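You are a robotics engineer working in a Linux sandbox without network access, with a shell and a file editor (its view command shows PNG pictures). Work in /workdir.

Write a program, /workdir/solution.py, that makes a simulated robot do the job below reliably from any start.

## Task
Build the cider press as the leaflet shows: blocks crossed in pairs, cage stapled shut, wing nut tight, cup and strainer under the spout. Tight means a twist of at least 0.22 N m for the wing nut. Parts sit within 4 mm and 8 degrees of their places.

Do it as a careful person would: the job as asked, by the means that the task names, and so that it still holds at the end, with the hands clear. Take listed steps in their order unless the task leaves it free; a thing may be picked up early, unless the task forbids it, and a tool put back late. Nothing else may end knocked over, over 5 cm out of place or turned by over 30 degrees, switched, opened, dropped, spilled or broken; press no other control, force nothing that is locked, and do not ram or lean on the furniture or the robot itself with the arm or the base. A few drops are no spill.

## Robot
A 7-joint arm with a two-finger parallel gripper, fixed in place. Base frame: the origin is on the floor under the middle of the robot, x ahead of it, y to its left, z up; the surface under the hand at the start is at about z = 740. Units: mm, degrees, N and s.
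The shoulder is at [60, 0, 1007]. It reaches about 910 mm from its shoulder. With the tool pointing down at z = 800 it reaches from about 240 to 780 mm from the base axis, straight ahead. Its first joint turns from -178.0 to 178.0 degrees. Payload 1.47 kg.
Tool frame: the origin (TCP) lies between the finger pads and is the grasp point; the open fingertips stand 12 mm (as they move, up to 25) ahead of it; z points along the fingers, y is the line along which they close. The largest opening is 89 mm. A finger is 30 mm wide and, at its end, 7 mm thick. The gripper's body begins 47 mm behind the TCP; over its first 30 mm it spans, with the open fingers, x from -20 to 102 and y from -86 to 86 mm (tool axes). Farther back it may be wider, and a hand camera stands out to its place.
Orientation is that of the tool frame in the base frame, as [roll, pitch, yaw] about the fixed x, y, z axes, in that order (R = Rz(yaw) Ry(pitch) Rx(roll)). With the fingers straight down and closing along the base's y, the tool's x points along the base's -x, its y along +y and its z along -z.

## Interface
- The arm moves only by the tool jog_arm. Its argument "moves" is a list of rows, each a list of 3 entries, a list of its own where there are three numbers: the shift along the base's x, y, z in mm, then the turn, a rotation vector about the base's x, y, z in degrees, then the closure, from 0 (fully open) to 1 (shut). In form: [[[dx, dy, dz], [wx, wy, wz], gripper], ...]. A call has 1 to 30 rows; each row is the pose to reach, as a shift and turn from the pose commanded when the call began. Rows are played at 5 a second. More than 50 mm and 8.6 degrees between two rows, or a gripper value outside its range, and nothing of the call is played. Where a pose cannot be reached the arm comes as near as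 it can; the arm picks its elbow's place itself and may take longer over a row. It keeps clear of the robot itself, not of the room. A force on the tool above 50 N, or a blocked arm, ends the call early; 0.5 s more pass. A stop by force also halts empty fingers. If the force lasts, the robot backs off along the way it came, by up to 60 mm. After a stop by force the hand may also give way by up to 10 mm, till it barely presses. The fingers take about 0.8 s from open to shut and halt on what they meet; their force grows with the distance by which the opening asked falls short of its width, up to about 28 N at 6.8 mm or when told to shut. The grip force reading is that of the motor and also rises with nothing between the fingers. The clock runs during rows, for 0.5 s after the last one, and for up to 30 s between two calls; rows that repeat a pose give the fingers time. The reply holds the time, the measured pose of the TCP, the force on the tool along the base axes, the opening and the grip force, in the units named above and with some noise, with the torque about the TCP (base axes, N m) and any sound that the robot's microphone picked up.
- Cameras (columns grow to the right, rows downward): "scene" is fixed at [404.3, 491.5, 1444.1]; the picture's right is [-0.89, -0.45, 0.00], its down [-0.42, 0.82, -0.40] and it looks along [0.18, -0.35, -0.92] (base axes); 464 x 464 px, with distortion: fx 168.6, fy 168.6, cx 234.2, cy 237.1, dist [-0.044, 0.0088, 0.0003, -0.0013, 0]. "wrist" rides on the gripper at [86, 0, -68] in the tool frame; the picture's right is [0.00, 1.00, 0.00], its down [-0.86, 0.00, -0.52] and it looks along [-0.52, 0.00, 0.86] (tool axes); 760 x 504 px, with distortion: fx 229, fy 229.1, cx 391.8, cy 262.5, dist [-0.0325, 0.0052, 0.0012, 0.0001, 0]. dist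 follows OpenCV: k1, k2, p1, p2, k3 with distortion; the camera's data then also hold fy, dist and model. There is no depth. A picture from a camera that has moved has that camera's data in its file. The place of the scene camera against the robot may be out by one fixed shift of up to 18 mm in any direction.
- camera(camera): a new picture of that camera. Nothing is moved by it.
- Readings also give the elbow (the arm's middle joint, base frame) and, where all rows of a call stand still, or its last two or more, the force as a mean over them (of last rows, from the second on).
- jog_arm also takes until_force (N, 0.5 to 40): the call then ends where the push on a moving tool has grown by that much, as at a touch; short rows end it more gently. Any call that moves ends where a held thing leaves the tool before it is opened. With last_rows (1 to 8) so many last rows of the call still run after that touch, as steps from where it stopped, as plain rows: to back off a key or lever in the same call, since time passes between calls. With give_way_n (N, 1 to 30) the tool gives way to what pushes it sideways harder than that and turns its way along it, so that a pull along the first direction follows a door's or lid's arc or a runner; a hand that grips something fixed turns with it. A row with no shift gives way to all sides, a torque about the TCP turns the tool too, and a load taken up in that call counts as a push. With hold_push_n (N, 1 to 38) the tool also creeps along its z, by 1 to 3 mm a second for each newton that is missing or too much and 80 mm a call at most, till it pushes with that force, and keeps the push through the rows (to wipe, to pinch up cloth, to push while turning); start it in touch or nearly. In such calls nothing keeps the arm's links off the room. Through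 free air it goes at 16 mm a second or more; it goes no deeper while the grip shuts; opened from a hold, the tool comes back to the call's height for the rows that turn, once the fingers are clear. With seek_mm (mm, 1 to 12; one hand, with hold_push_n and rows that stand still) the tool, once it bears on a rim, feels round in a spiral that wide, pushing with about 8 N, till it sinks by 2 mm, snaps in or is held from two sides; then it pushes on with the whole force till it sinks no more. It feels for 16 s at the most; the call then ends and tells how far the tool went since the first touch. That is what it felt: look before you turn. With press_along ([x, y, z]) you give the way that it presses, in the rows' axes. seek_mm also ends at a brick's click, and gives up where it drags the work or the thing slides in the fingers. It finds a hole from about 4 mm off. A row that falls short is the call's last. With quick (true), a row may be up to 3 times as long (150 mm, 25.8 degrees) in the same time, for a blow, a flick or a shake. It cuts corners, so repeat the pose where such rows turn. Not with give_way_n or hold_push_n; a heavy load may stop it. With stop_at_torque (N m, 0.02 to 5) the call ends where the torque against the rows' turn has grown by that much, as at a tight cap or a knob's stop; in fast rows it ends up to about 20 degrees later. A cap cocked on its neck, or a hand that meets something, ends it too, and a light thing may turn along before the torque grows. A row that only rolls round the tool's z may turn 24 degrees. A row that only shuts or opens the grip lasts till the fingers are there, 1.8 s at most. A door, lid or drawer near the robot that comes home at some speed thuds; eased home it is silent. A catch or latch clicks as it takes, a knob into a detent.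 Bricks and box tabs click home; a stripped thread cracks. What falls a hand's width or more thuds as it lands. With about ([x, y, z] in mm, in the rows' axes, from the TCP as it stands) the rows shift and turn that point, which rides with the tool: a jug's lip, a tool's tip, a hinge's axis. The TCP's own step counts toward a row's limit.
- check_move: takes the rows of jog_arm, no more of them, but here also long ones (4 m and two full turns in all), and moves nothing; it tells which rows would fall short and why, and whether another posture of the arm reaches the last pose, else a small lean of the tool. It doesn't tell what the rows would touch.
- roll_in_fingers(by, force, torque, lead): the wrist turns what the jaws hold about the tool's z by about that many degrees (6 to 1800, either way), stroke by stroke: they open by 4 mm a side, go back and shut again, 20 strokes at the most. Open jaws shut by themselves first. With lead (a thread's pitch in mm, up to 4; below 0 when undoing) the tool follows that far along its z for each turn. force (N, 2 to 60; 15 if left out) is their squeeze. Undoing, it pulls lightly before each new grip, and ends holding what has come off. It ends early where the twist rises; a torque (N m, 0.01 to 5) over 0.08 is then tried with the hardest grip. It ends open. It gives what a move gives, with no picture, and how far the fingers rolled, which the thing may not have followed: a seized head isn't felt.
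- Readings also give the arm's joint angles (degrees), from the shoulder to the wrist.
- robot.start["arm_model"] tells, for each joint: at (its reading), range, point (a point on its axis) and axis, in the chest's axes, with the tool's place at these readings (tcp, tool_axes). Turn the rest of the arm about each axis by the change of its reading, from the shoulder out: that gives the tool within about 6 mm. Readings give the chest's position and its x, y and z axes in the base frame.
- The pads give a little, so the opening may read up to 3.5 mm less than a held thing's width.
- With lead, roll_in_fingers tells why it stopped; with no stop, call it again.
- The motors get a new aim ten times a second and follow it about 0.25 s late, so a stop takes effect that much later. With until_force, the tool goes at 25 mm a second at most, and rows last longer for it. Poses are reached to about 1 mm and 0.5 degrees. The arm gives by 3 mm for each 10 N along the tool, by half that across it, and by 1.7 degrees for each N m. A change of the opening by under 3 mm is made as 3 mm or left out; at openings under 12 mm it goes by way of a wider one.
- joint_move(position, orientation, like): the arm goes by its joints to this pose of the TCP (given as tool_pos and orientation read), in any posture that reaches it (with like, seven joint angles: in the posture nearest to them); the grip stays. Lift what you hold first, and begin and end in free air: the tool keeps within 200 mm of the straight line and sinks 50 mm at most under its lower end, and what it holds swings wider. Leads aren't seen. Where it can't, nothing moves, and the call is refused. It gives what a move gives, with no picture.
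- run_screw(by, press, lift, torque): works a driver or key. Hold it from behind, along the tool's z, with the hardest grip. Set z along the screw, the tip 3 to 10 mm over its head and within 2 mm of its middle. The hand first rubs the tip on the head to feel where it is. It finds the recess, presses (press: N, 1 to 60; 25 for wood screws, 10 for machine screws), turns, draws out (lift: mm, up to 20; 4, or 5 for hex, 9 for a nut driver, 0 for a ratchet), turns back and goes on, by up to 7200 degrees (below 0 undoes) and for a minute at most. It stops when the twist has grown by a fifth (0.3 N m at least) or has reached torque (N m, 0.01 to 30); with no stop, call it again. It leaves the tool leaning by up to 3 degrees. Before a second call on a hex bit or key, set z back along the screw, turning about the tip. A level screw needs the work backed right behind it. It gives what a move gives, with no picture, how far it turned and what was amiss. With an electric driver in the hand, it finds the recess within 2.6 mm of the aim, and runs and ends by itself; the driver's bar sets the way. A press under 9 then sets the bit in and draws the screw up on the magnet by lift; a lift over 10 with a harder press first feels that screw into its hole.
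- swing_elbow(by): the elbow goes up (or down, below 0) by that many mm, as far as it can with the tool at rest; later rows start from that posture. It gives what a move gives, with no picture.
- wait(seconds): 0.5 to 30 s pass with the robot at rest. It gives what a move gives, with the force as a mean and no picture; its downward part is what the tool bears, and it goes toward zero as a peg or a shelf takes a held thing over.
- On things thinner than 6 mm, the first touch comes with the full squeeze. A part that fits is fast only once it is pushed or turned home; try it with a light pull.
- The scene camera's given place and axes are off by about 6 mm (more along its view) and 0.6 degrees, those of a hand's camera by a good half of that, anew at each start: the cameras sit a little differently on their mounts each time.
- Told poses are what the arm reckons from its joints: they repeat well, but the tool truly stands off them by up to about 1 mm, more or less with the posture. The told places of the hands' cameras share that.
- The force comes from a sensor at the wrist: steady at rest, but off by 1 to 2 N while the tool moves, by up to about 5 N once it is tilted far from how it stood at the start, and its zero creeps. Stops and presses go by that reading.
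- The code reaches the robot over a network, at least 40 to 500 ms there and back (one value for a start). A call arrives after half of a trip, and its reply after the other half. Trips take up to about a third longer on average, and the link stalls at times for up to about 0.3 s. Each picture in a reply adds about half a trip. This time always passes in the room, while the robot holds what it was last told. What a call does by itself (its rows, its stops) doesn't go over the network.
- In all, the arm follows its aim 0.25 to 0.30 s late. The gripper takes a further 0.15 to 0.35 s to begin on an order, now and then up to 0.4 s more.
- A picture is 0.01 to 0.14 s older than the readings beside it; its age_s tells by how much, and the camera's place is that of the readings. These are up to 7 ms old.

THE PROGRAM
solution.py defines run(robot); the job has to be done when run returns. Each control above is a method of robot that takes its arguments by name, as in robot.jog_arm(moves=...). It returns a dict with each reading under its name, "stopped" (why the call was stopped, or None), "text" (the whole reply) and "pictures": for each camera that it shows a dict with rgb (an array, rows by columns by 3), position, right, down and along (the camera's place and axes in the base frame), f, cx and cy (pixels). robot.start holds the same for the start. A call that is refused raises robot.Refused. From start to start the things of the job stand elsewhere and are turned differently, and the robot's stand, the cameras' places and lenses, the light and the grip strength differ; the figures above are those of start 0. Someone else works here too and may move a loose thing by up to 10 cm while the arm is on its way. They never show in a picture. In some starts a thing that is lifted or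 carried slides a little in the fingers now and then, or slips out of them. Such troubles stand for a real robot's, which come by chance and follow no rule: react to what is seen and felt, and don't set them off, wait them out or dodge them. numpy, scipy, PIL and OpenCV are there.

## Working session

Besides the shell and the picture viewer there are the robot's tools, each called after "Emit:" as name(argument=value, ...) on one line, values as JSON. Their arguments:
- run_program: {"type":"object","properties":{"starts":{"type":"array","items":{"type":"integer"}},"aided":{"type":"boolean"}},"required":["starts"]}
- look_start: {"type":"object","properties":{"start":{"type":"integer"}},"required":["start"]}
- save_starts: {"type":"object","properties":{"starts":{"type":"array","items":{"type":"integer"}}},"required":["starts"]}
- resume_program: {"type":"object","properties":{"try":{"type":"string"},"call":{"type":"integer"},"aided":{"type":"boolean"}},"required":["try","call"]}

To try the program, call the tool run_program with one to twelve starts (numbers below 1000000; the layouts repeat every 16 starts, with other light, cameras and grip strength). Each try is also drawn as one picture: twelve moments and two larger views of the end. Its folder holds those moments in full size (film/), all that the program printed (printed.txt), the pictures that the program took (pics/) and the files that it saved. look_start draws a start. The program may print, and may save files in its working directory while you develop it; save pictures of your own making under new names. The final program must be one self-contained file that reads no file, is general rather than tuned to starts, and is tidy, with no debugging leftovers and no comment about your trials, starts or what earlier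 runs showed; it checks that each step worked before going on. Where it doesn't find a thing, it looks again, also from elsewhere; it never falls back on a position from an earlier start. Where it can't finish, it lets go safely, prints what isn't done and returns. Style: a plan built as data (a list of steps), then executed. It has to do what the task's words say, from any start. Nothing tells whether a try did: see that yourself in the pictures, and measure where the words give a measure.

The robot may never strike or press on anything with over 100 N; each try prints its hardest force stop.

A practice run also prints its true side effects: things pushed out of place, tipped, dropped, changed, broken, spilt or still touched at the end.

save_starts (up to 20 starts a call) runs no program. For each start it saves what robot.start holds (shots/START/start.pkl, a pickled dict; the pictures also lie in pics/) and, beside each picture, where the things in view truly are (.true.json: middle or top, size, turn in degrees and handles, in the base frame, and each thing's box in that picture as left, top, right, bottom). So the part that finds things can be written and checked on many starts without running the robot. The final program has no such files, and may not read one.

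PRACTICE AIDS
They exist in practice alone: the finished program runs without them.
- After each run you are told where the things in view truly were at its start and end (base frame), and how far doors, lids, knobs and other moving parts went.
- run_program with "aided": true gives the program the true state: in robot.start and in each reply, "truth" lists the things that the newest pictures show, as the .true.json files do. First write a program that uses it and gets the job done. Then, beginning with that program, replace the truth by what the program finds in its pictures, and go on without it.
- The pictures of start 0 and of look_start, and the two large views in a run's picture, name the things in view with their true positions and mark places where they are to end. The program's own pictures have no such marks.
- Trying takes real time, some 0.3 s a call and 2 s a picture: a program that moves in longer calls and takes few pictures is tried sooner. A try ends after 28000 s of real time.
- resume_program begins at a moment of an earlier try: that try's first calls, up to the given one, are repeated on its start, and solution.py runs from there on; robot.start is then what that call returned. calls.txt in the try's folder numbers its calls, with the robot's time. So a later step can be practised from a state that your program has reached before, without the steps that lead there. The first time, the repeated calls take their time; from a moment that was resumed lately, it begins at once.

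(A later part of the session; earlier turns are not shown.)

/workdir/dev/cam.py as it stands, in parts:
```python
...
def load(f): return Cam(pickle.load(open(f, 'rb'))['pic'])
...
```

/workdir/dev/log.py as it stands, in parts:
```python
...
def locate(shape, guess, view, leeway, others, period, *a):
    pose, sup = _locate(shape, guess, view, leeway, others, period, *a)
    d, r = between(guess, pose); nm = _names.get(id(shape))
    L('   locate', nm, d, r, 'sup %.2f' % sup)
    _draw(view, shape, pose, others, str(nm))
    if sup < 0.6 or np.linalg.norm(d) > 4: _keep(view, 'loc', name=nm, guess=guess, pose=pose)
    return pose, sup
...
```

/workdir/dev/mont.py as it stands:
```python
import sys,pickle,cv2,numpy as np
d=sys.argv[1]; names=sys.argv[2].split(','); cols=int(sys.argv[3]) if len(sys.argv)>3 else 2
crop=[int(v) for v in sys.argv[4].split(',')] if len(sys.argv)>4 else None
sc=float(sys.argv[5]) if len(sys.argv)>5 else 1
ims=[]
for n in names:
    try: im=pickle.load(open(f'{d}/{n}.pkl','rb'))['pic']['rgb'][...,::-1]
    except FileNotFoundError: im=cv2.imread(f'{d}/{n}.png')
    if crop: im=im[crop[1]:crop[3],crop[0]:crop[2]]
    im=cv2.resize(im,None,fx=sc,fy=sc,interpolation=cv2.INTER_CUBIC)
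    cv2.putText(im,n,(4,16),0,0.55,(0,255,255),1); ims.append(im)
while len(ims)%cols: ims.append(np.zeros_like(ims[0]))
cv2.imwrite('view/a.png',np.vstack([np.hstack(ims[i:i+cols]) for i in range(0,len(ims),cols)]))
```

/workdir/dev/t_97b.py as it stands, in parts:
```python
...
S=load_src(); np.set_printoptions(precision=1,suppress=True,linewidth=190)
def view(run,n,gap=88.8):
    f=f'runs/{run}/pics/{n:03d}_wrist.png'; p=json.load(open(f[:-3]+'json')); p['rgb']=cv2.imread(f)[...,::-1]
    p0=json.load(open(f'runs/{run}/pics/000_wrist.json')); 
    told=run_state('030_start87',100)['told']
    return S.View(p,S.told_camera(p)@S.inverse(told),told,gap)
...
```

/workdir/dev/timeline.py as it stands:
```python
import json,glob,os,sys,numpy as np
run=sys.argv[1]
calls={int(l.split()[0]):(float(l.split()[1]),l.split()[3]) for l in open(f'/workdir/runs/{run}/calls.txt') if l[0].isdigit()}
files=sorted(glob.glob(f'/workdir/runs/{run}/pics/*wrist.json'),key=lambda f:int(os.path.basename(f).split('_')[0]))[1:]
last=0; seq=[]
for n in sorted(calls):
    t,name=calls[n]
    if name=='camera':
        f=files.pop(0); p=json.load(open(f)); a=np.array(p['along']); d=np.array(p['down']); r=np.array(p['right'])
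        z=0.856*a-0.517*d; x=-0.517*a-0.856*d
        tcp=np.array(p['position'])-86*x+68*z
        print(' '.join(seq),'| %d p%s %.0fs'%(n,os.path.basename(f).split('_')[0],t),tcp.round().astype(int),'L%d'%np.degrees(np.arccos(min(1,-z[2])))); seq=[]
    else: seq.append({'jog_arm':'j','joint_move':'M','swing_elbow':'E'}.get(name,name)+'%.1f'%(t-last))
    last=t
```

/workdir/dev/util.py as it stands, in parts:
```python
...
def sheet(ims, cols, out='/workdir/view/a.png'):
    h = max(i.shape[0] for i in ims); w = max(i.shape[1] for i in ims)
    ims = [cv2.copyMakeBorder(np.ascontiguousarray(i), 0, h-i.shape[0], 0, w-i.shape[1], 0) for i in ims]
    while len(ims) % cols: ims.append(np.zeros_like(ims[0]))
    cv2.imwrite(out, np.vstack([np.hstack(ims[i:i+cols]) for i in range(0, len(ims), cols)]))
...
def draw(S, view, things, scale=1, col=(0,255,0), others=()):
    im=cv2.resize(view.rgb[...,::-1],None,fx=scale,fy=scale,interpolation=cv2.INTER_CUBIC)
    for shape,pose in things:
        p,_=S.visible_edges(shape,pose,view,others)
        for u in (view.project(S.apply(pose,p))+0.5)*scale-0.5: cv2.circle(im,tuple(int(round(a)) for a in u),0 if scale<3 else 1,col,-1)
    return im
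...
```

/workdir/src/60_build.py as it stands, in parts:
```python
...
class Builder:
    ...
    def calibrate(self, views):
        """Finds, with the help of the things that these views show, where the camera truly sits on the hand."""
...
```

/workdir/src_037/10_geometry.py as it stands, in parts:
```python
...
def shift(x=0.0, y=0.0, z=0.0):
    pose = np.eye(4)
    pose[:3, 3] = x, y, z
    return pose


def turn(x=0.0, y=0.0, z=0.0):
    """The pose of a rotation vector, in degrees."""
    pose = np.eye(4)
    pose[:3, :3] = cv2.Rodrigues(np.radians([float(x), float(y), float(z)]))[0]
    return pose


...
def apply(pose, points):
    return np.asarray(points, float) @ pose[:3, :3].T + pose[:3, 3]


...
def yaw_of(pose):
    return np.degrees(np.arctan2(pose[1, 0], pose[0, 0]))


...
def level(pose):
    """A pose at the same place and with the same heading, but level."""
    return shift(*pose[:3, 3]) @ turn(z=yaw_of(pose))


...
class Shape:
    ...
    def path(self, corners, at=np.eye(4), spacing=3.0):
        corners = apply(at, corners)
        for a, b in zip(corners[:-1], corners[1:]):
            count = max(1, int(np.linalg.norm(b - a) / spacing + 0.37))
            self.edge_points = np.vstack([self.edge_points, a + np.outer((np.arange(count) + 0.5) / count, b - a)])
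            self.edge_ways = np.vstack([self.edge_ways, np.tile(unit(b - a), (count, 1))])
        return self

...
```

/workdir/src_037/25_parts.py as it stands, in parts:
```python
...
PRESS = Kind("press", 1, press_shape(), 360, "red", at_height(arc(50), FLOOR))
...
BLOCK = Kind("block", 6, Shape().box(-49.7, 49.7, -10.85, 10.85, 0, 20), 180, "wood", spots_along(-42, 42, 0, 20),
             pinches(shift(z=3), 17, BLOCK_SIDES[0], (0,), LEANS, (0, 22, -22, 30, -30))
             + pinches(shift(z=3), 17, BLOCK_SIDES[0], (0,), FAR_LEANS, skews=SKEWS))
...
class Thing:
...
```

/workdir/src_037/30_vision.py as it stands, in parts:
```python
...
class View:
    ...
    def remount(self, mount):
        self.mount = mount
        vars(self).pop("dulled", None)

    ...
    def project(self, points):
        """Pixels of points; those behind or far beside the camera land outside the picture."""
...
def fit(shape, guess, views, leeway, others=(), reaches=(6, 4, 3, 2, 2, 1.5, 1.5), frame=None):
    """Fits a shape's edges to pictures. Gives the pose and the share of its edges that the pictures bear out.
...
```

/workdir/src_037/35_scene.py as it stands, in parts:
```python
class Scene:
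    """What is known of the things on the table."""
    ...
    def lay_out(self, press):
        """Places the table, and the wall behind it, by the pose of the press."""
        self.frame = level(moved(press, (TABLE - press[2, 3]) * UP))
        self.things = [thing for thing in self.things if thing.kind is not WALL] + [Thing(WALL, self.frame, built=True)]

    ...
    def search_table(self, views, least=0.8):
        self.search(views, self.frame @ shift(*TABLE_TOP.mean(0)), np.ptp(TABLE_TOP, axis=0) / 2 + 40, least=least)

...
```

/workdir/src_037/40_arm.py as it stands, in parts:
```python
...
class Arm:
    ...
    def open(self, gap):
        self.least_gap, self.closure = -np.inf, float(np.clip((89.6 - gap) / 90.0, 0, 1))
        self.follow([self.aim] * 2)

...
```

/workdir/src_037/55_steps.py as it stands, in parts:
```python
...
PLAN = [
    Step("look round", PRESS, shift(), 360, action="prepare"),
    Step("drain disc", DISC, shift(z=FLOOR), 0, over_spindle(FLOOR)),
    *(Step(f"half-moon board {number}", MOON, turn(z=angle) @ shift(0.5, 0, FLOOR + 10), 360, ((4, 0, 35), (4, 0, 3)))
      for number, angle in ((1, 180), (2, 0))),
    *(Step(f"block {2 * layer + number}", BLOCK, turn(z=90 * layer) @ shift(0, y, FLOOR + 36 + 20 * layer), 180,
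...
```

```bash
cd /workdir; grep -v REFUSED runs/041_start111/log.txt | tail -n +51 | grep -E "left the|SETBACK|LOSE|found|take|placed|gap [0-9.]+ of|SLID|END" | cut -c1-175 | head -70
```

```text
[88]   gap 58.1 of 58
[97]  LOSE wing nut [462.6 330.1 833.9] t=1156
[98]   placed off [ 19.6 -12.9 -14.7] [-91.3 -31.4 -63.4]
[105]   found wing nut [460.4 334.7 754.6] stance 1 up [ 3.7  9.3 -0. ] 
[105]  take wing nut [445.2 343.6 754.6] 60 lean 35 -> -55 skew 0 w 58 cost 1.9 RELAY
[113]    jog_arm  [488.  318.5 800.2] F [-0.3 -1.3 -0.1] gap 0.9 stopped in row 4: the held thing left the tool; the commanded pose is now the measured one
[113] SETBACK in grasp : it slipped out of the fingers
[114]  LOSE wing nut [488.3 317.6 800.7] t=1193
[123]   found wing nut [466.3 325.9 754.6] stance 1 up [3.7 9.3 0. ] 
[123]  take wing nut [452.8 337.2 754.6] 50 lean -50 -> 40 skew 0 w 58 cost 5.5 RELAY
[131]   gap 58.7 of 58
[132]    jog_arm  [509.2 325.6 820.9] F [ 0.1 -0.4  1.1] gap 5.3 stopped in row 8: the held thing left the tool; the commanded pose is now the measured one
[132] SETBACK in skim : it slipped out of the fingers
[133]  LOSE wing nut [509.3 323.8 820.7] t=1244
[142]   found wing nut [446.8 361.2 754.8] stance 2 up [-3.7  9.3 -0. ] 
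[142]  take wing nut [453.8 345.  754.8] -157 lean 35 -> -55 skew 0 w 58 cost 2.2 RELAY
[150]    jog_arm  [435.4 388.  794.4] F [-0.4  0.1  1.7] gap 0.0 stopped in row 3: the held thing left the tool; the commanded pose is now the measured one
[150] SETBACK in grasp : it slipped out of the fingers
[151]  LOSE wing nut [435.1 386.2 794.4] t=1285
[160]   found wing nut [431.  354.1 754.8] stance 2 up [-3.7  9.3 -0. ] 
[160]  take wing nut [444.3 342.5 754.8] -131 lean -50 -> 40 skew 0 w 58 cost 4.4 RELAY
[168]    jog_arm  [404.2 376.9 785.2] F [-0.5 -0.3  0.6] gap 13.6 stopped in row 3: the held thing left the tool; the commanded pose is now the measured one
[168] SETBACK in grasp : it slipped out of the fingers
[169]  LOSE wing nut [404.8 375.4 785.7] t=1328
[178]   found wing nut [409.3 342.8 754.7] stance 2 up [-3.7  9.3 -0. ] 
[178]  take wing nut [424.1 333.3 754.7] -123 lean -55 -> 35 skew 0 w 58 cost 5.2 RELAY
[186]   gap 58.3 of 58
[197]  LOSE wing nut [439.5 382.2 829. ] t=1384
[198]   placed off [-18.8  48.    0. ] [0. 0. 0.]
[205]   found wing nut [458.7 334.5 757.5] stance 0 up [ 0. -0. 10.] 
[205]  take wing nut [458.7 334.5 739.8] -3 lean 0 -> 0 skew 0 w 29.6 cost 0.0 
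[213]    jog_arm  [458.2 335.8 812.7] F [-0.3 -0.1  0.4] gap 0.0 stopped in row 4: the held thing left the tool; the commanded pose is now the measured one
[213] SETBACK in grasp : it slipped out of the fingers
[214]  LOSE wing nut [458.4 334.8 812.9] t=1420
[223]   found wing nut [456.6 332.8 757.3] stance 0 up [ 0.  0. 10.] 
[223]  take wing nut [456.6 332.8 739.6] -13 lean 12 -> 12 skew 0 w 29.6 cost 0.2 
[231]   gap 29.9 of 29.6
[244]   placed off [ 0.2  0.8 -0. ] [-0.   0.   0.3]
[244] END real=940
```

```bash
cd /workdir; python3 dev/timeline.py 037_start114 | sed -n '14,125p' | cut -d'|' -f2 | paste -sd' ' | fold -w 220; cat dev/t_97b.py | head -30; sed -n 1,40p dev/util.py
```

```text
 28 p034 41s [ 254 -280 1089] L7  30 p037 75s [ 282  258 1089] L9  35 p044 85s [308 287 826] L41  43 p054 101s [ 466   82 1049] L41  45 p056 102s [ 467   82 1043] L41  51 p065 116s [ 466   83 1043] L41  54 p068 119s [ 43
7  239 1089] L14  59 p075 131s [478 296 828] L12  64 p081 141s [ 436  127 1051] L12  67 p084 146s [436 128 932] L11  72 p090 153s [436 124 933] L11  75 p093 156s [ 464  358 1089] L25  80 p099 169s [676 539 831] L36  87 p
108 182s [ 474  346 1089] L25  89 p110 184s [ 348  456 1089] L25  91 p112 187s [ 561  201 1089] L25  96 p118 204s [676 542 830] L36  104 p128 221s [456 339 829] L35  106 p130 222s [456 339 830] L35  111 p135 229s [457 33
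8 830] L35  117 p143 244s [445 358 828] L12  125 p152 258s [ 490   52 1052] L11  128 p155 263s [490  52 932] L11  133 p160 270s [490  55 931] L11  136 p164 274s [ 307  411 1089] L15  141 p169 284s [343 504 817] L11  151 
p181 302s [ 491   56 1039] L12  154 p184 307s [491  55 938] L12  159 p189 313s [490  55 939] L10  162 p192 318s [ 259  484 1089] L17  167 p198 328s [291 581 816] L11  177 p209 347s [ 433   56 1041] L12  180 p212 352s [43
3  55 939] L12  185 p218 358s [433  55 939] L11  188 p221 363s [ 418  406 1089] L18  193 p226 374s [501 451 818] L11  199 p233 385s [ 495  117 1040] L11  202 p236 390s [495 117 959] L11  207 p241 396s [495 117 960] L11  
210 p245 399s [ 511  297 1089] L20  215 p250 409s [603 375 818] L12  221 p257 421s [ 430   61 1040] L12  224 p260 425s [430  61 959] L12  229 p265 431s [430  61 959] L12  232 p268 435s [ 381  434 1089] L21  237 p274 446s
 [450 566 817] L11  240 p277 451s [ 382  433 1089] L21  245 p282 461s [543 592 819] L24  253 p291 476s [ 433  125 1041] L23  255 p293 480s [434 125 981] L23  260 p298 486s [433 125 980] L23  263 p301 489s [ 293  487 1088
] L21  268 p307 498s [349 640 817] L11  274 p313 512s [ 488   56 1040] L12  276 p315 515s [489  56 980] L11  281 p320 521s [490  56 980] L12  284 p324 525s [ 464 -139 1089] L14  289 p329 535s [ 520 -130  882] L0  296 p33
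6 549s [ 462  239 1056] L0  299 p340 553s [461 239 975] L0  304 p345 564s [462 163 976] L0  307 p348 568s [ 558  210 1090] L20  312 p353 579s [688 297 886] L24  321 p363 596s [468 -60 978] L23  323 p365 598s [468 -59 978
] L23  328 p370 610s [467  16 977] L23  331 p374 615s [ 520 -284 1089] L17  333 p376 617s [ 424 -356 1089] L16  338 p381 632s [ 472 -384  816] L50  346 p389 646s [ 581 -322  837] L40  348 p392 648s [ 582 -321  827] L40  
353 p397 654s [ 580 -322  828] L40  359 p403 668s [ 614 -323  841] L11  365 p409 680s [ 563   88 1015] L11  367 p411 682s [563  89 998] L11  372 p417 688s [ 563   88 1000] L11  375 p420 692s [ 519 -284 1089] L17  377 p42
2 694s [ 583   27 1089] L17  382 p427 710s [662  45 815] L10  390 p436 723s [504 392 814] L10  392 p438 724s [504 392 815] L8  397 p443 731s [505 393 814] L9  400 p446 737s [ 521 -283 1089] L18  402 p448 740s [ 460  333 
1088] L17  407 p453 754s [501 400 815] L54  414 p461 771s [ 583 -321  838] L34  416 p463 772s [ 583 -321  830] L35  421 p468 778s [ 582 -322  830] L35  427 p474 792s [ 597 -322  842] L12  434 p482 806s [ 363   89 1015] L
11  436 p484 808s [363  90 999] L11  441 p489 815s [364  90 999] L10  444 p492 819s [ 312 -262 1089] L12  449 p497 828s [ 361 -314  819] L0  457 p505 842s [ 461   89 1042] L0  459 p507 843s [ 461   89 1037] L1  464 p513 
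851s [ 460   87 1038] L0  467 p516 855s [ 349 -395 1089] L16  472 p521 864s [ 391 -451  815] L0  479 p528 878s [ 460   88 1034] L0  481 p530 879s [ 461   88 1025] L0  486 p535 886s [ 461   88 1025] L0  489 p538 890s [ 49
1 -326 1088] L19  494 p544 900s [ 590 -403  817] L12  501 p551 915s [ 461   91 1040] L12  503 p553 916s [ 461   90 1033] L11  508 p558 923s [ 460   90 1034] L11  513 p563 933s [ 463   90 1032] L0  519 p570 943s [ 461   8
9 1002] L0  525 p576 953s [ 462   88 1001] L0  531 p582 964s [ 462   88 1000] L0  537 p588 975s [461  89 999] L0
import sys; sys.path.insert(0,'/workdir/dev')
from util import *
S=load_src(); np.set_printoptions(precision=1,suppress=True,linewidth=190)
def view(run,n,gap=88.8):
    f=f'runs/{run}/pics/{n:03d}_wrist.png'; p=json.load(open(f[:-3]+'json')); p['rgb']=cv2.imread(f)[...,::-1]
    p0=json.load(open(f'runs/{run}/pics/000_wrist.json')); 
    told=run_state('030_start87',100)['told']
    return S.View(p,S.told_camera(p)@S.inverse(told),told,gap)
if __name__=='__main__':
    ims=[]
    for n in (496,498,546,556,558,560,570,583,597,610,678,1068):
        v=view('034_start97',n); b=S.brassiness(v.smooth)[...,0]
        u=v.project(np.array([[285,370,750.]]))[0].astype(int)
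        c=cv2.resize(v.rgb[max(u[1]-45,0):u[1]+45,u[0]-45:u[0]+45,::-1],None,fx=4,fy=4,interpolation=cv2.INTER_CUBIC).copy()
        cv2.putText(c,str(n),(5,20),0,.7,(255,255,255)); ims.append(c)
    sheet(ims,4)
import sys, pickle, json, glob, time, os
import numpy as np, cv2
def load_src(upto=None):
    g = {}
    src = ''.join(open(f).read() for f in sorted(glob.glob('/workdir/src/[0-9]*.py')))
    open('/tmp/sol_mod.py', 'w').write(src)
    sys.path.insert(0, '/tmp')
    import importlib
    return importlib.import_module('sol_mod')
def sheet(ims, cols, out='/workdir/view/a.png'):
    h = max(i.shape[0] for i in ims); w = max(i.shape[1] for i in ims)
    ims = [cv2.copyMakeBorder(np.ascontiguousarray(i), 0, h-i.shape[0], 0, w-i.shape[1], 0) for i in ims]
    while len(ims) % cols: ims.append(np.zeros_like(ims[0]))
    cv2.imwrite(out, np.vstack([np.hstack(ims[i:i+cols]) for i in range(0, len(ims), cols)]))
class FakeRobot:
    def __init__(s, start): s.start = start
def truth(s):
    out = {}
    for f in glob.glob('/workdir/shots/%d/pics/000_*.true.json' % s):
        for t in json.load(open(f))['things']: out[(t['name'], tuple(t['centre']))] = t
    return list(out.values())
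def draw(S, view, things, scale=1, col=(0,255,0), others=()):
    im=cv2.resize(view.rgb[...,::-1],None,fx=scale,fy=scale,interpolation=cv2.INTER_CUBIC)
    for shape,pose in things:
        p,_=S.visible_edges(shape,pose,view,others)
        for u in (view.project(S.apply(pose,p))+0.5)*scale-0.5: cv2.circle(im,tuple(int(round(a)) for a in u),0 if scale<3 else 1,col,-1)
    return im
def survey_views(S, s):
    d=pickle.load(open(f'/workdir/runs/008_start{s}/survey.pkl','rb'))
    arm=S.Arm(FakeRobot(d['start'])); views=[arm.view_of(p) for p in d['pics']]
    f=f'/tmp/cal_{s}.pkl'
    if not os.path.exists(f):
        K=S.KINDS['press']
        ch=S.Chart(S.shift(450,0,740),(300,450),views[:1],[])
        pose=next(ch.matches(K.shape,360,np.eye(4)))[0]
        pose,m,sup=S.calibrate(K.shape,pose,views[6:]); pickle.dump((pose,m),open(f,'wb'))
    pose,m=pickle.load(open(f,'rb'))
    for v in views: v.mount=m
    arm.mount=m
    return arm,views,pose
```

```bash
cd /workdir; python3 dev/mont.py runs/037_start114/pics 293_wrist,298_wrist,315_wrist,320_wrist,345_wrist,370_wrist,505_wrist,507_wrist,513_wrist 3 240,110,560,400 1.35
```

```text
(no output)
```

View /workdir/view/a.png

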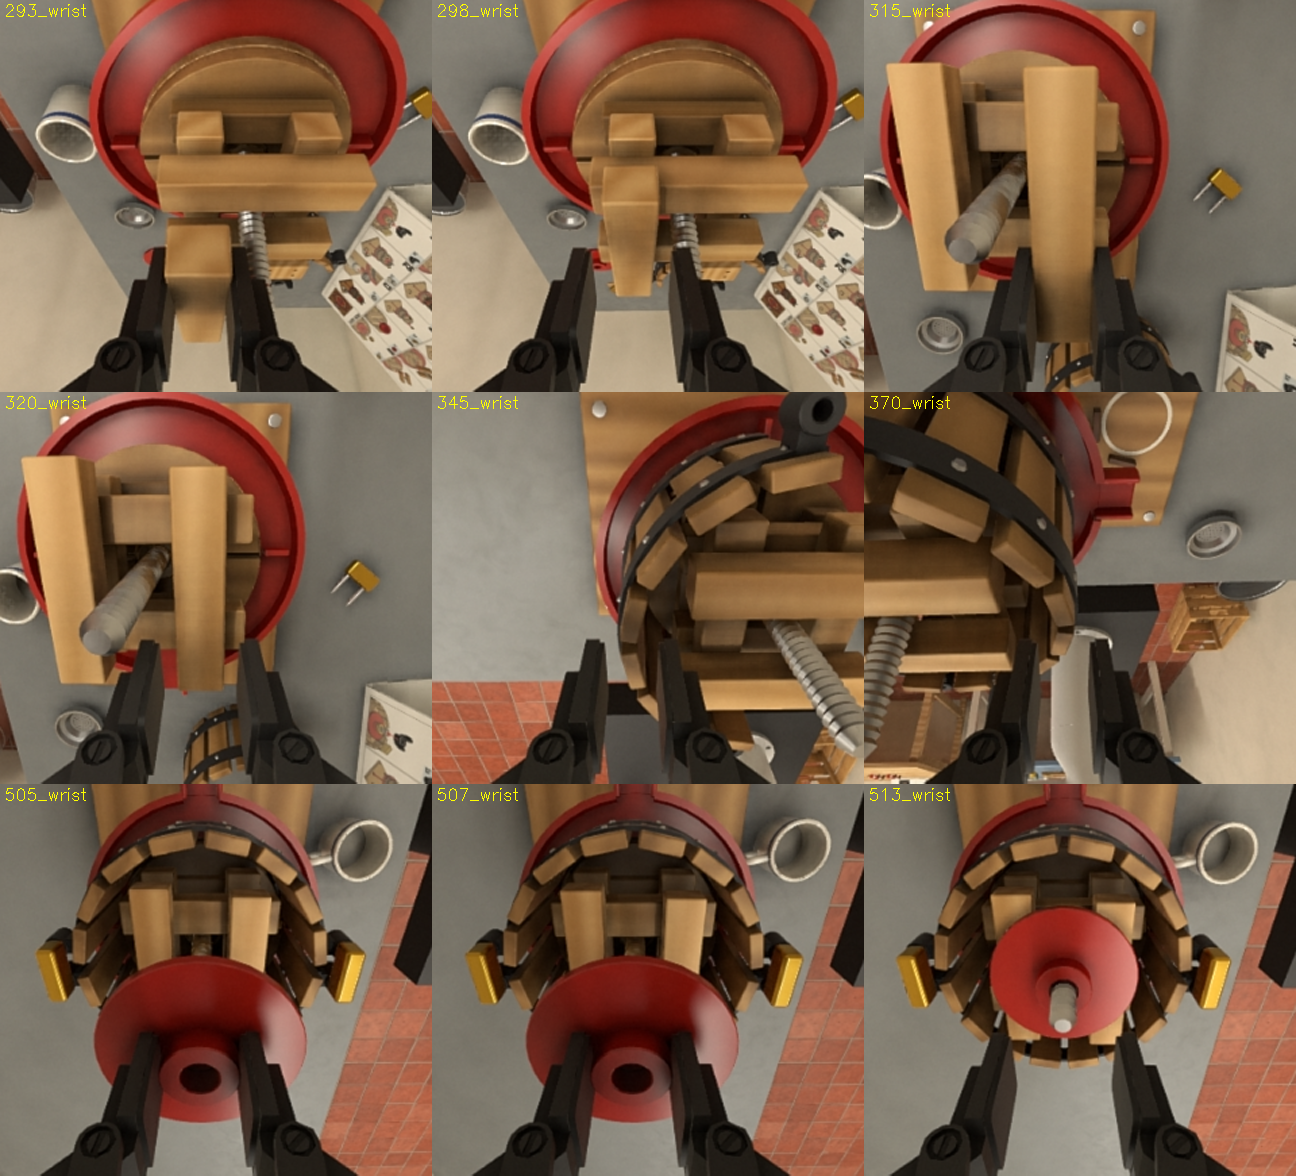

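```bash
cd /workdir; sed -n 1,360p src/30_vision.py
```

```text
# -------------------------------------------------------------------- vision

SUM = np.ones((1, 3), np.float32)


def told_camera(picture):
    """The pose of a picture's camera as the robot tells it."""
    pose = shift(*picture["position"])
    axes = np.array([picture["right"], picture["down"], picture["along"]], float)
    pose[:3, :3] = Rotation.from_matrix(axes.T).as_matrix()
    return pose


def edge_field(image):
    """How clear the edges at each pixel are (0 to 1), with twice their normal's angle as the phase."""
    dx, dy = (cv2.Sobel(image, -1, *order, scale=0.125) for order in ((1, 0), (0, 1)))
    square = cv2.transform(dx * dx - dy * dy, SUM) + 2j * cv2.transform(dx * dy, SUM)
    return square / (np.abs(square) + (0.012 * (cv2.transform(image, SUM) + 120)) ** 2)


def brassiness(image):
    """How nearly each pixel is as yellow as brass (0 to 1)."""
    _, green, blue = np.split(image, 3, axis=2)
    return np.clip(((green - blue) / (green + blue + 25) - 0.1) / 0.3, 0, 1)


class View:
    """A picture of the hand's camera, with the tool's pose, the camera's place on it and the jaws' opening."""

    def __init__(self, picture, tool, mount, gap):
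        self.rgb = np.ascontiguousarray(picture["rgb"])
        self.smooth = cv2.GaussianBlur(self.rgb.astype(np.float32), (0, 0), 0.6)
        self.tool, self.mount, self.gap = tool, mount, gap
        self.focus = np.array([picture["f"], picture.get("fy", picture["f"])], float)
        self.centre = np.array([picture["cx"], picture["cy"]], float) - 0.5
        self.warp = np.array(picture.get("dist", np.zeros(5)), float)

    @property
    def camera(self):
        return self.tool @ self.mount

    @property
    def eye(self):
        return self.camera[:3, 3]

    @cached_property
    def dulled(self):
        """The same view with all that is as yellow as brass painted flat, so that its gleams give no edges."""
        view, brass = copy(self), brassiness(self.smooth)
        view.smooth = self.smooth * (1 - brass) ** 2 + brass * np.float32([255, 255, 0])
        vars(view).pop("blurred_edges", None)
        return view

    def remount(self, mount):
        self.mount = mount
        vars(self).pop("dulled", None)

    def suited(self, shape):
        return self.dulled if shape.gleams else self

    @cached_property
    def blurred_edges(self):
        edges = edge_field(self.smooth)
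        return cv2.GaussianBlur(np.dstack([edges.real, edges.imag]).astype(np.float32), (0, 0), 2.0)

    def project(self, points):
        """Pixels of points; those behind or far beside the camera land outside the picture."""
        local = apply(inverse(self.camera), points)
        depth = np.maximum(local[..., 2], 1e-3)
        x, y = np.clip(local[..., 0] / depth, -3, 3), np.clip(local[..., 1] / depth, -3, 3)
        k1, k2, p1, p2, k3 = self.warp
        r2 = x * x + y * y
        gain = 1 + r2 * (k1 + r2 * (k2 + r2 * k3))
        bent = [x * gain + 2 * p1 * x * y + p2 * (r2 + 2 * x * x), y * gain + p1 * (r2 + 2 * y * y) + 2 * p2 * x * y]
        return np.stack(bent, -1) * self.focus + self.centre

    def sample(self, pixels, image=None):
        pixels = pixels.astype(np.float32)
        return cv2.remap(self.smooth if image is None else image, pixels[..., 0], pixels[..., 1], cv2.INTER_LINEAR,
                         borderMode=cv2.BORDER_REPLICATE)

    def in_frame(self, pixels, margin=4):
        return ((pixels >= margin) & (pixels < np.array(self.rgb.shape[1::-1]) - margin)).all(-1)

    def shows(self, points, things=()):
        """Which points lie in the picture, hidden neither by the hand nor by these (shape, pose) things."""
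        free = self.in_frame(self.project(points))
        for shape, pose, grow in [(hand_shape(self.gap), self.tool, 1.2)] + [(*thing, -0.35) for thing in things]:
            if free.any():
                back = inverse(pose)
                free[free] = ~shape.hides(apply(back, self.eye), apply(back, points[free]), grow)
        return free

    def tint(self, points):
        """Redness, yellowness and lightness at these points, against the grey of the table round about."""
        around = at_height(np.vstack([arc(radius) for radius in range(40, 241, 40)]) + points[:, :2].mean(0), TABLE)
        spots, table = (np.log(self.sample(self.project(where)[None])[0] + 5) for where in (points, around))
        table = table[np.argsort(np.ptp(table, axis=1) + ~self.shows(around))[:len(table) // 3]]
        red, green, blue = np.median(spots, 0) - np.median(table, 0)
        return np.array([red - green, green - blue, green])

    def shows_brass(self, points):
        return np.median(brassiness(self.sample(self.project(points)[None]))) > 0.7

    def across(self, points, ways):
        """Pixels of edge points, and unit steps in the picture across their edges."""
        pixels = self.project(points)
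        along = unit(self.project(points + 0.1 * ways) - pixels)
        return pixels, along[..., ::-1] * (-1, 1)

    def steepness(self, pixels, normals, reach):
        """Offsets across each edge, the colour's slope at them, and the brightness round about."""
        offsets = np.arange(-reach - 1.0, reach + 1.01, 0.5)
        line = pixels[:, None] + offsets[:, None] * normals[:, None]
        along = np.c_[normals[:, 1], -normals[:, 0]][:, None]
        colours = (self.sample(line - along) + self.sample(line) + self.sample(line + along)) / 3
        slope = np.linalg.norm(colours[:, 2:] - colours[:, :-2], axis=2)
        return offsets[1:-1], slope, colours.mean((1, 2))[:, None] + 40.0

    def nearest_edges(self, pixels, normals, reach):
        """For each point: how far across lies the likeliest edge of the picture, and how clear that is (0 to 1)."""
        offsets, slope, light = self.steepness(pixels, normals, reach)
        before, here, after = slope[:, :-2], slope[:, 1:-1], slope[:, 2:]
        clear = np.where((here >= before) & (here > after), np.clip((here - 2.5) / light / 0.1, 0, 1), 0.0)
        merit = clear * (here / light) ** 0.25 * np.exp(-(offsets[1:-1] / (0.6 * reach + 0.4)) ** 2)
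        best = np.arange(len(pixels)), merit.argmax(1)
        fine = 0.25 * (before - after)[best] / np.minimum((before + after - 2 * here)[best], -1e-6)
        return offsets[1:-1][best[1]] + np.clip(fine, -0.25, 0.25), clear[best]


def visible_edges(shape, pose, view, others):
    """The edge points of a shape that a view shows, and their directions, in the shape's axes."""
    points, ways = shape.edges(apply(inverse(pose), view.eye))
    placed = apply(pose, points)
    end_on = np.abs((unit(placed - view.eye) * (ways @ pose[:3, :3].T)).sum(1)) > 0.97
    keep = view.shows(placed, [(shape, pose), *others]) & ~end_on
    return points[keep], ways[keep]


def misfit(view, pose, edges, reach):
    """For placed edge points: the pixels that each moves per mm, that it is off, and how clear its edge is."""
    points, ways = apply(pose, edges[0]), edges[1] @ pose[:3, :3].T
    pixels, normals = view.across(points, ways)
    rates = np.stack([((view.project(points + 0.1 * axis) - pixels) * normals).sum(1) / 0.1 for axis in np.eye(3)], 1)
    return (points, rates, *view.nearest_edges(pixels, normals, reach))


def leverage(points, rates, frame):
    """The pixels that points move per mm along, and per degree about, the axes of a frame."""
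    return np.c_[rates @ frame[:3, :3], np.radians(np.cross(points - frame[:3, 3], rates)) @ frame[:3, :3]]


def borne_out(misses, clear):
    return np.minimum(2 * clear, 1) * (np.abs(misses) < 0.9)


def best_step(equations, strayed, leeway, reach):
    """The step that best explains the misses, with outliers played down, and the share of edges borne out."""
    rows, misses, clear = (np.concatenate(part) for part in zip(*equations))
    stiffness, step = 1.0 / np.maximum(leeway, 1e-3) ** 2, np.zeros(len(leeway))
    for _ in range(4):
        trust = 0.5 * clear / (1 + ((misses - rows @ step) / (0.3 * reach)) ** 2)
        weighted = rows.T * trust
        step = np.linalg.solve(weighted @ rows + np.diag(stiffness), weighted @ misses - stiffness * strayed)
    return step, borne_out(misses, clear).mean()


def fit(shape, guess, views, leeway, others=(), reaches=(6, 4, 3, 2, 2, 1.5, 1.5), frame=None):
    """Fits a shape's edges to pictures. Gives the pose and the share of its edges that the pictures bear out.

    leeway: how far the guess may be off along and about the axes of a frame, or the base's at the shape's middle.
    """
    frame = shift(*apply(guess, shape.middle)) if frame is None else frame
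    pose, strayed, views = guess, np.zeros(6), [view.suited(shape) for view in views]
    for count, reach in enumerate(reaches):
        if count % 3 == 0:
            seen = [visible_edges(shape, pose, view, others) for view in views]
        misfits = [misfit(view, pose, edges, reach) for view, edges in zip(views, seen) if len(edges[0]) >= 8]
        if not misfits:
            return guess, 0.0
        equations = [(leverage(points, rates, frame), misses, clear) for points, rates, misses, clear in misfits]
        step, support = best_step(equations, strayed, np.array(leeway, float), reach)
        strayed += step
        pose = frame @ shift(*strayed[:3]) @ turn(*strayed[3:]) @ inverse(frame) @ guess
    return pose, support


def weakest_support(shape, pose, view, others, axes):
    """The least share of edges borne out among those that hold a shape against any one shift along some axes."""
    edges = visible_edges(shape, pose, view, others)
    if len(edges[0]) < 8:
        return 0.0
    _, rates, misses, clear = misfit(view.suited(shape), pose, edges, 1.5)
    rates = rates @ axes
    whole = rates.T @ rates + 1e-6 * np.eye(axes.shape[1])
    return linalg.eigvalsh(rates.T * borne_out(misses, clear) @ rates, whole)[0]


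def likeliest(shape, guess, view, moves, others, doubts=0.0):
    """The few unlike moves (poses that act on the guess) after which a shape's edges meet most edges of a picture."""
    points, ways = (part[::len(part) // 120 + 1] for part in visible_edges(shape, guess, view, others))
    if len(points) < 8:
        return []
    turns = (moves @ guess)[:, :3, :3].transpose(0, 2, 1)
    placed = points @ turns + (moves @ guess)[:, None, :3, 3]
    pixels, normals = view.across(placed, ways @ turns)
    edges = view.sample(pixels, view.suited(shape).blurred_edges) @ [1, -1j]
    chosen = []
    for index in np.argsort(doubts - (edges * (normals @ [1, 1j]) ** 2).real.mean(1))[:100]:
        if all(np.linalg.norm(placed[index] - placed[other], axis=1).max() > 6 for other in chosen):
            chosen.append(index)
    return moves[chosen[:4]]


def locate(shape, guess, view, leeway, others, period, lead=0.08):
    """Fits a shape to a close view near a guess, or farther off if that leads by so much. Gives pose and support."""
    def fit_from(start):
        pose, support = fit(shape, start, [view], leeway, others)
        return pose, (support + 2 * weakest_support(shape, pose, view, others, np.eye(3, 2))) / 3

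    near = fit_from(guess)
    if near[1] > 0.8 - lead:
        return near
    span, spins = np.arange(-21, 22, 3), np.outer(range(-48, 49, 6) if period else [0], UP)
    moves = moves_about(apply(guess, shape.middle), product(span, span, [0]), spins)
    far = [fit_from(move @ guess) for move in likeliest(shape, guess, view, moves, others)]
    return max([found for found in far if found[1] > near[1] + lead], key=lambda found: found[1], default=near)


def locate_held(shape, guess, point, view, others):
    """Fits a shape that the pads hold at a point. Gives its pose, and whether it has slid from the guess.

    One view tells little along its line of sight, so the guess holds unless a slide clearly changes the picture.
    """
    closing = view.tool[:3, 1]
    across = unit(np.cross(closing, apply(guess, point) - view.eye))
    axes = np.eye(4)
    axes[:3, :3] = np.c_[across, closing, np.cross(across, closing)]

    def fit_from(start, depth):
        pose, support = fit(shape, start, [view], (2, 0.7, depth, 1.5, 3 * depth, 1.5), others, (4, 3, 2, 1.5, 1.5),
                            shift(*apply(start, point)) @ axes)
        return pose, (support + 3 * weakest_support(shape, pose, view, others, across[:, None])) / 4

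    def shows_slide(pose):
        return np.abs((apply(pose, shape.corners) - apply(near, shape.corners)) @ across).max() > 2.5

    near, support = fit_from(guess, 0.5)
    if support > 0.5 or len(visible_edges(shape, guess, view, others)[0]) < 25:
        return near, False
    down = unit(closing * closing[2] - UP)
    slides, spins = np.array(list(product(np.arange(-6, 21, 2), (-3, 0, 3)))), np.arange(-40, 41, 4)
    moves = moves_about(apply(guess, point), slides @ [down, np.cross(down, closing)], np.outer(spins, closing))
    doubts = (((slides / (100, 20)) ** 2).sum(1)[:, None] + (spins / 100) ** 2).ravel()
    far = [fit_from(move @ guess, 1.0) for move in likeliest(shape, guess, view, moves, others, doubts)]
    far = [(pose, merit) for pose, merit in far if merit > max(support + 0.2, 0.55) and shows_slide(pose)]
    return (max(far, key=lambda found: found[1])[0], True) if far else (near, False)


def by_its_handle(cup, view, others):
    """A cup's pose, turned about its axis if a view clearly speaks for its handle being elsewhere."""
    def evidence(angle):
        turned = cup @ turn(z=angle)
        edges = visible_edges(HANDLE, turned, view, [(CUP.shape, turned), *others])
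        return (borne_out(*misfit(view, turned, edges, 1.5)[2:]) - 0.5).sum() if len(edges[0]) else 0.0

    best = max(range(-180, 180, 3), key=evidence)
    return cup @ turn(z=best) if evidence(best) > max(map(evidence, range(-6, 7, 3))) + 6 else cup


def moves_about(point, shifts, spins):
    """All pairs of a shift and a turn about a point, as poses."""
    turns = np.array([shift(*point) @ turn(*spin) @ shift(*-point) for spin in spins])
    return (np.array([shift(*by) for by in shifts])[:, None] @ turns).reshape(-1, 4, 4)


def calibrate(things, views, screens):
    """Refits things on the table together with the camera's place on the hand. Gives the share of edges borne out."""
    leeway = np.array([4, 4, 8, 1, 1, 1] + [20, 20, 0.2, 5] * len(things))
    strayed = np.zeros(len(leeway))
    for count, reach in enumerate((10, 8, 6, 5, 4, 4, 3, 3, 2, 2, 2, 1.5, 1.5, 1.5)):
        if count % 3 == 0:
            seen = [(number, thing, view, visible_edges(*thing.body, view, screens(thing)))
                    for number, thing in enumerate(things) for view in views
                    if np.linalg.norm(view.eye - thing.middle) < 650]
        equations = []
        for number, thing, view, edges in seen:
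            if len(edges[0]) >= 8:
                points, rates, misses, clear = misfit(view.suited(thing.kind.shape), thing.pose, edges, reach)
                rows = np.zeros((len(points), len(things), 4))
                rows[:, number] = leverage(points, rates, shift(*thing.pose[:3, 3]))[:, [0, 1, 2, 5]]
                rows = np.c_[-leverage(points, rates, view.camera), rows.reshape(len(points), -1)]
                equations.append((rows, misses, clear))
        step, support = best_step(equations, strayed, leeway, reach)
        strayed += step
        for view in views:
            view.remount(view.mount @ shift(*step[:3]) @ turn(*step[3:6]))
        for thing, (*by, angle) in zip(things, step[6:].reshape(-1, 4)):
            thing.pose = moved(thing.pose, by, angle * UP)
    return support


class Chart:
    """A patch of the table on which the edges of several pictures are laid together, height by height."""
    CELL, COARSE = 2.0, 8

    def __init__(self, frame, half_sizes, views, others):
        self.frame, self.views, self.others, self.layers = frame, views, others, {}
        self.counts = [fft.next_fast_len(int(half / self.CELL / self.COARSE * 2) + 1) for half in half_sizes]
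        self.size = tuple(self.COARSE * count for count in self.counts)
        cells = np.meshgrid(*((np.arange(count) + 0.5) * self.COARSE - 0.5 for count in self.counts))
        self.grid = self.place_of(np.stack(cells, -1).reshape(-1, 2))

    def place_of(self, cells):
        return apply(self.frame, at_height((cells - np.array(self.size) / 2) * self.CELL, 0))

    def spread(self, values):
        return cv2.resize(values.reshape(*self.counts[::-1], -1).astype(np.float32), self.size)

    def layer(self, height):
        """The spectrum of the edges' doubled directions at a height above the table."""
        if height not in self.layers:
            points, total, weights = self.grid + height * UP, 0.0, 0.02
            for view in self.views:
                trust = view.shows(points, self.others) * (400 / np.linalg.norm(points - view.eye, axis=1)) ** 4
                if trust.any():
                    trust = self.spread(np.minimum(trust, 3))
                    total = total + trust * edge_field(view.sample(self.spread(view.project(points))))
                    weights = weights + trust
            self.layers[height] = fft.fft2(np.zeros(self.size[::-1], np.complex64) + total / weights)
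        return self.layers[height]

    def matches(self, shape, period, lying, level_count):
        """The spots and headings, best first, at which the outline from above of a shape lying so meets most edges."""
        eye = shape.middle + 900 * lying[2, :3]
        points, ways = shape.edges(eye)
        keep = (np.abs(ways @ lying[2, :3]) < 0.3) & ~shape.hides(eye, points)
        points, ways = apply(lying, points[keep]), ways[keep] @ lying[:3, :3].T
        heights = np.round(points[:, 2] / 4) * 4
        levels, members = np.unique(heights, return_counts=True)
        levels = levels[np.argsort(-members)[:level_count]]
        best, yaws = np.full(self.size[::-1], -1, np.float32), np.zeros(self.size[::-1], np.float32)
        for yaw in np.linspace(0, period, int(np.radians(period) * shape.radius / 5) + 1, endpoint=False):
            spectrum = 0
            for level in levels:
                cells = np.round(apply(turn(z=yaw), points[heights == level])[:, 1::-1] / self.CELL).astype(int)
                normals = 1j * (ways[heights == level] @ [1, 1j, 0]) * np.exp(1j * np.radians(yaw))
                pattern = np.zeros(self.size[::-1], np.complex64)
                np.add.at(pattern, tuple((cells % self.size[::-1]).T), normals ** 2)
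                spectrum = spectrum + self.layer(level) * fft.fft2(pattern).conj()
            score = fft.ifft2(spectrum).real / np.isin(heights, levels).sum()
            yaws[score > best] = yaw
            best = np.maximum(best, score)
        rows, columns = np.nonzero((best == cv2.dilate(best, np.ones((13, 13)))) & (best > 0.33))
        for index in np.argsort(-best[rows, columns])[:150]:
            row, column = rows[index], columns[index]
            place = self.place_of(np.array([[column, row]]))[0]
            yield shift(*place) @ turn(z=yaw_of(self.frame) + yaws[row, column]), best[row, column]
```

```bash
cd /workdir; cat > dev/t_114.py <<'EOF'
import sys; sys.path.insert(0,'/workdir/dev')
from t_97b import *
run='037_start114'
ns=sorted(int(os.path.basename(f)[:3]) for f in glob.glob(f'runs/{run}/pics/*wrist.png'))
f='/tmp/cal114.pkl'
if not os.path.exists(f):
    sc=S.Scene(); first=view(run,0)
    press=S.Thing(S.PRESS,S.shift(460,90,740)@S.turn(z=-90),built=True); sc.things.append(press)
    near=[view(run,n) for n in ns[1:7]]; wide=[view(run,n) for n in ns[7:15]]
    print(S.calibrate([press],near,sc.screens)); sc.lay_out(press.pose)
    for v in wide: v.remount(near[0].mount)
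    sc.search_table(wide)
    th=[t for t in sc.things if t.kind not in (S.WALL,S.LEAFLET)]
    for t in th: t.pose=S.level(t.pose)
    print(S.calibrate(th,near+wide,sc.screens))
    pickle.dump((press.pose,near[0].mount),open(f,'wb'))
P,M=pickle.load(open(f,'rb')); print('press',P[:3,3],S.yaw_of(P))
def V(n,gap):
    v=view(run,n,gap); v.remount(M); return v
steps=S.PLAN[1:10]
bodies=lambda k:[(S.PRESS.shape,P)]+[(s.kind.shape,P@s.pose) for s in steps[:k]]
for s in steps[3:]: print(s.name,(P@s.pose)[:3,3])
ims=[]
for n,gap,k,others in ((298,31,7,7),(315,22,7,7),(320,31,7,7),(320,31,8,8),(241,31,5,5),(265,31,6,6)):
    v=V(n,gap); g=P@steps[k].pose
    pp,ps=S.fit(S.PRESS.shape,P,[v],(1,1,.5,.05,.05,.2),bodies(k+1)[1:])
    out=[]
    for dy in (0,4,-4):
        pose,sup=S.locate(S.BLOCK.shape,g@S.shift(x=dy),v,(3,3,.5,.3,.3,4),bodies(others),180,0.25)
        out.append((pose[:3,3]-g[:3,3],round(sup,2)))
    print(n,steps[k].name,'press d',pp[:3,3]-P[:3,3],round(ps,2),*out)
    im=draw(S,v,[(S.BLOCK.shape,pose)],4,others=bodies(others)); u=(v.project(S.apply(g,S.BLOCK.shape.middle)[None])[0]*4).astype(int)
    ims.append(im[max(u[1]-330,0):u[1]+330,u[0]-220:u[0]+220])
sheet(ims[:3],3)
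EOF
python3 dev/t_114.py; grep -n "BLOCK" src/25_parts.py | head
```

```text
0.78374773
0.84718335
press [462.3  89.2 740. ] -89.93343591885645
block 1 [490.3  89.2 879.3]
block 2 [434.3  89.1 879.3]
block 3 [462.3 117.2 899.3]
block 4 [462.3  61.2 899.3]
block 5 [434.3  89.1 919.3]
block 6 [490.3  89.2 919.3]
298 block 5 press d [-0.5  0.4  0.2] 0.61 (array([-1.2,  1.5,  0.1]), np.float64(0.96)) (array([-1.1,  3.9,  0.2]), np.float64(0.8)) (array([-1.2,  1.3, -0. ]), np.float64(0.96))
315 block 5 press d [-0.1  0.3  0.6] 0.62 (array([-1.5,  3.3, -0. ]), np.float64(0.6)) (array([-1.4,  3.4,  0. ]), np.float64(0.63)) (array([-1.4,  3.4,  0. ]), np.float64(0.63))
320 block 5 press d [-0.1  0.3  0.5] 0.64 (array([-1.4,  3.4,  0. ]), np.float64(0.64)) (array([-1.4,  3.5,  0. ]), np.float64(0.67)) (array([-1.4,  3.5,  0. ]), np.float64(0.71))
320 block 6 press d [-0.1  0.3  0.5] 0.7 (array([-0.7, -0.5,  0.2]), np.float64(0.92)) (array([-0.7, -0.6,  0.2]), np.float64(0.96)) (array([-0.7, -0.6,  0.2]), np.float64(0.97))
241 block 3 press d [0.2 0.3 0.4] 0.73 (array([0.7, 0. , 0.2]), np.float64(0.93)) (array([0.9, 0. , 0.2]), np.float64(0.93)) (array([0.6, 0. , 0.1]), np.float64(0.93))
265 block 4 press d [0.1 0.4 0.6] 0.76 (array([0.4, 0.2, 0.2]), np.float64(0.9)) (array([0.4, 0.2, 0.3]), np.float64(0.9)) (array([0.3, 0.2, 0.3]), np.float64(0.93))
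16:BLOCK_SIDES = 22, 20                    # as the jaws read them: its width and its height
193:BLOCK = Kind("block", 6, Shape().box(-49.7, 49.7, -10.85, 10.85, 0, 20), 180, "wood", spots_along(-42, 42, 0, 20),
194:             pinches(shift(z=3), 17, BLOCK_SIDES[0], (0,), LEANS, (0, 22, -22, 30, -30))
195:             + pinches(shift(z=3), 17, BLOCK_SIDES[0], (0,), FAR_LEANS, skews=SKEWS))
213:KINDS = [PRESS, LEAFLET, CAGE, DISC, MOON, REST, PLATE, CUP, BLOCK, STRAINER, WASHER, NUT, STAPLE]
266:    spots, (width, height) = spots_along(-42, 42, 0, 10), BLOCK_SIDES
267:    on_end = BLOCK.may_topple(turn(y=-90), 180, spots, pinches(shift(25, 0, 3), 17, width, (180,), (-45, -50, -55))
270:    BLOCK.may_topple(on_side, 180, spots, pinches(floor, 18, height, (180,), leans)
```

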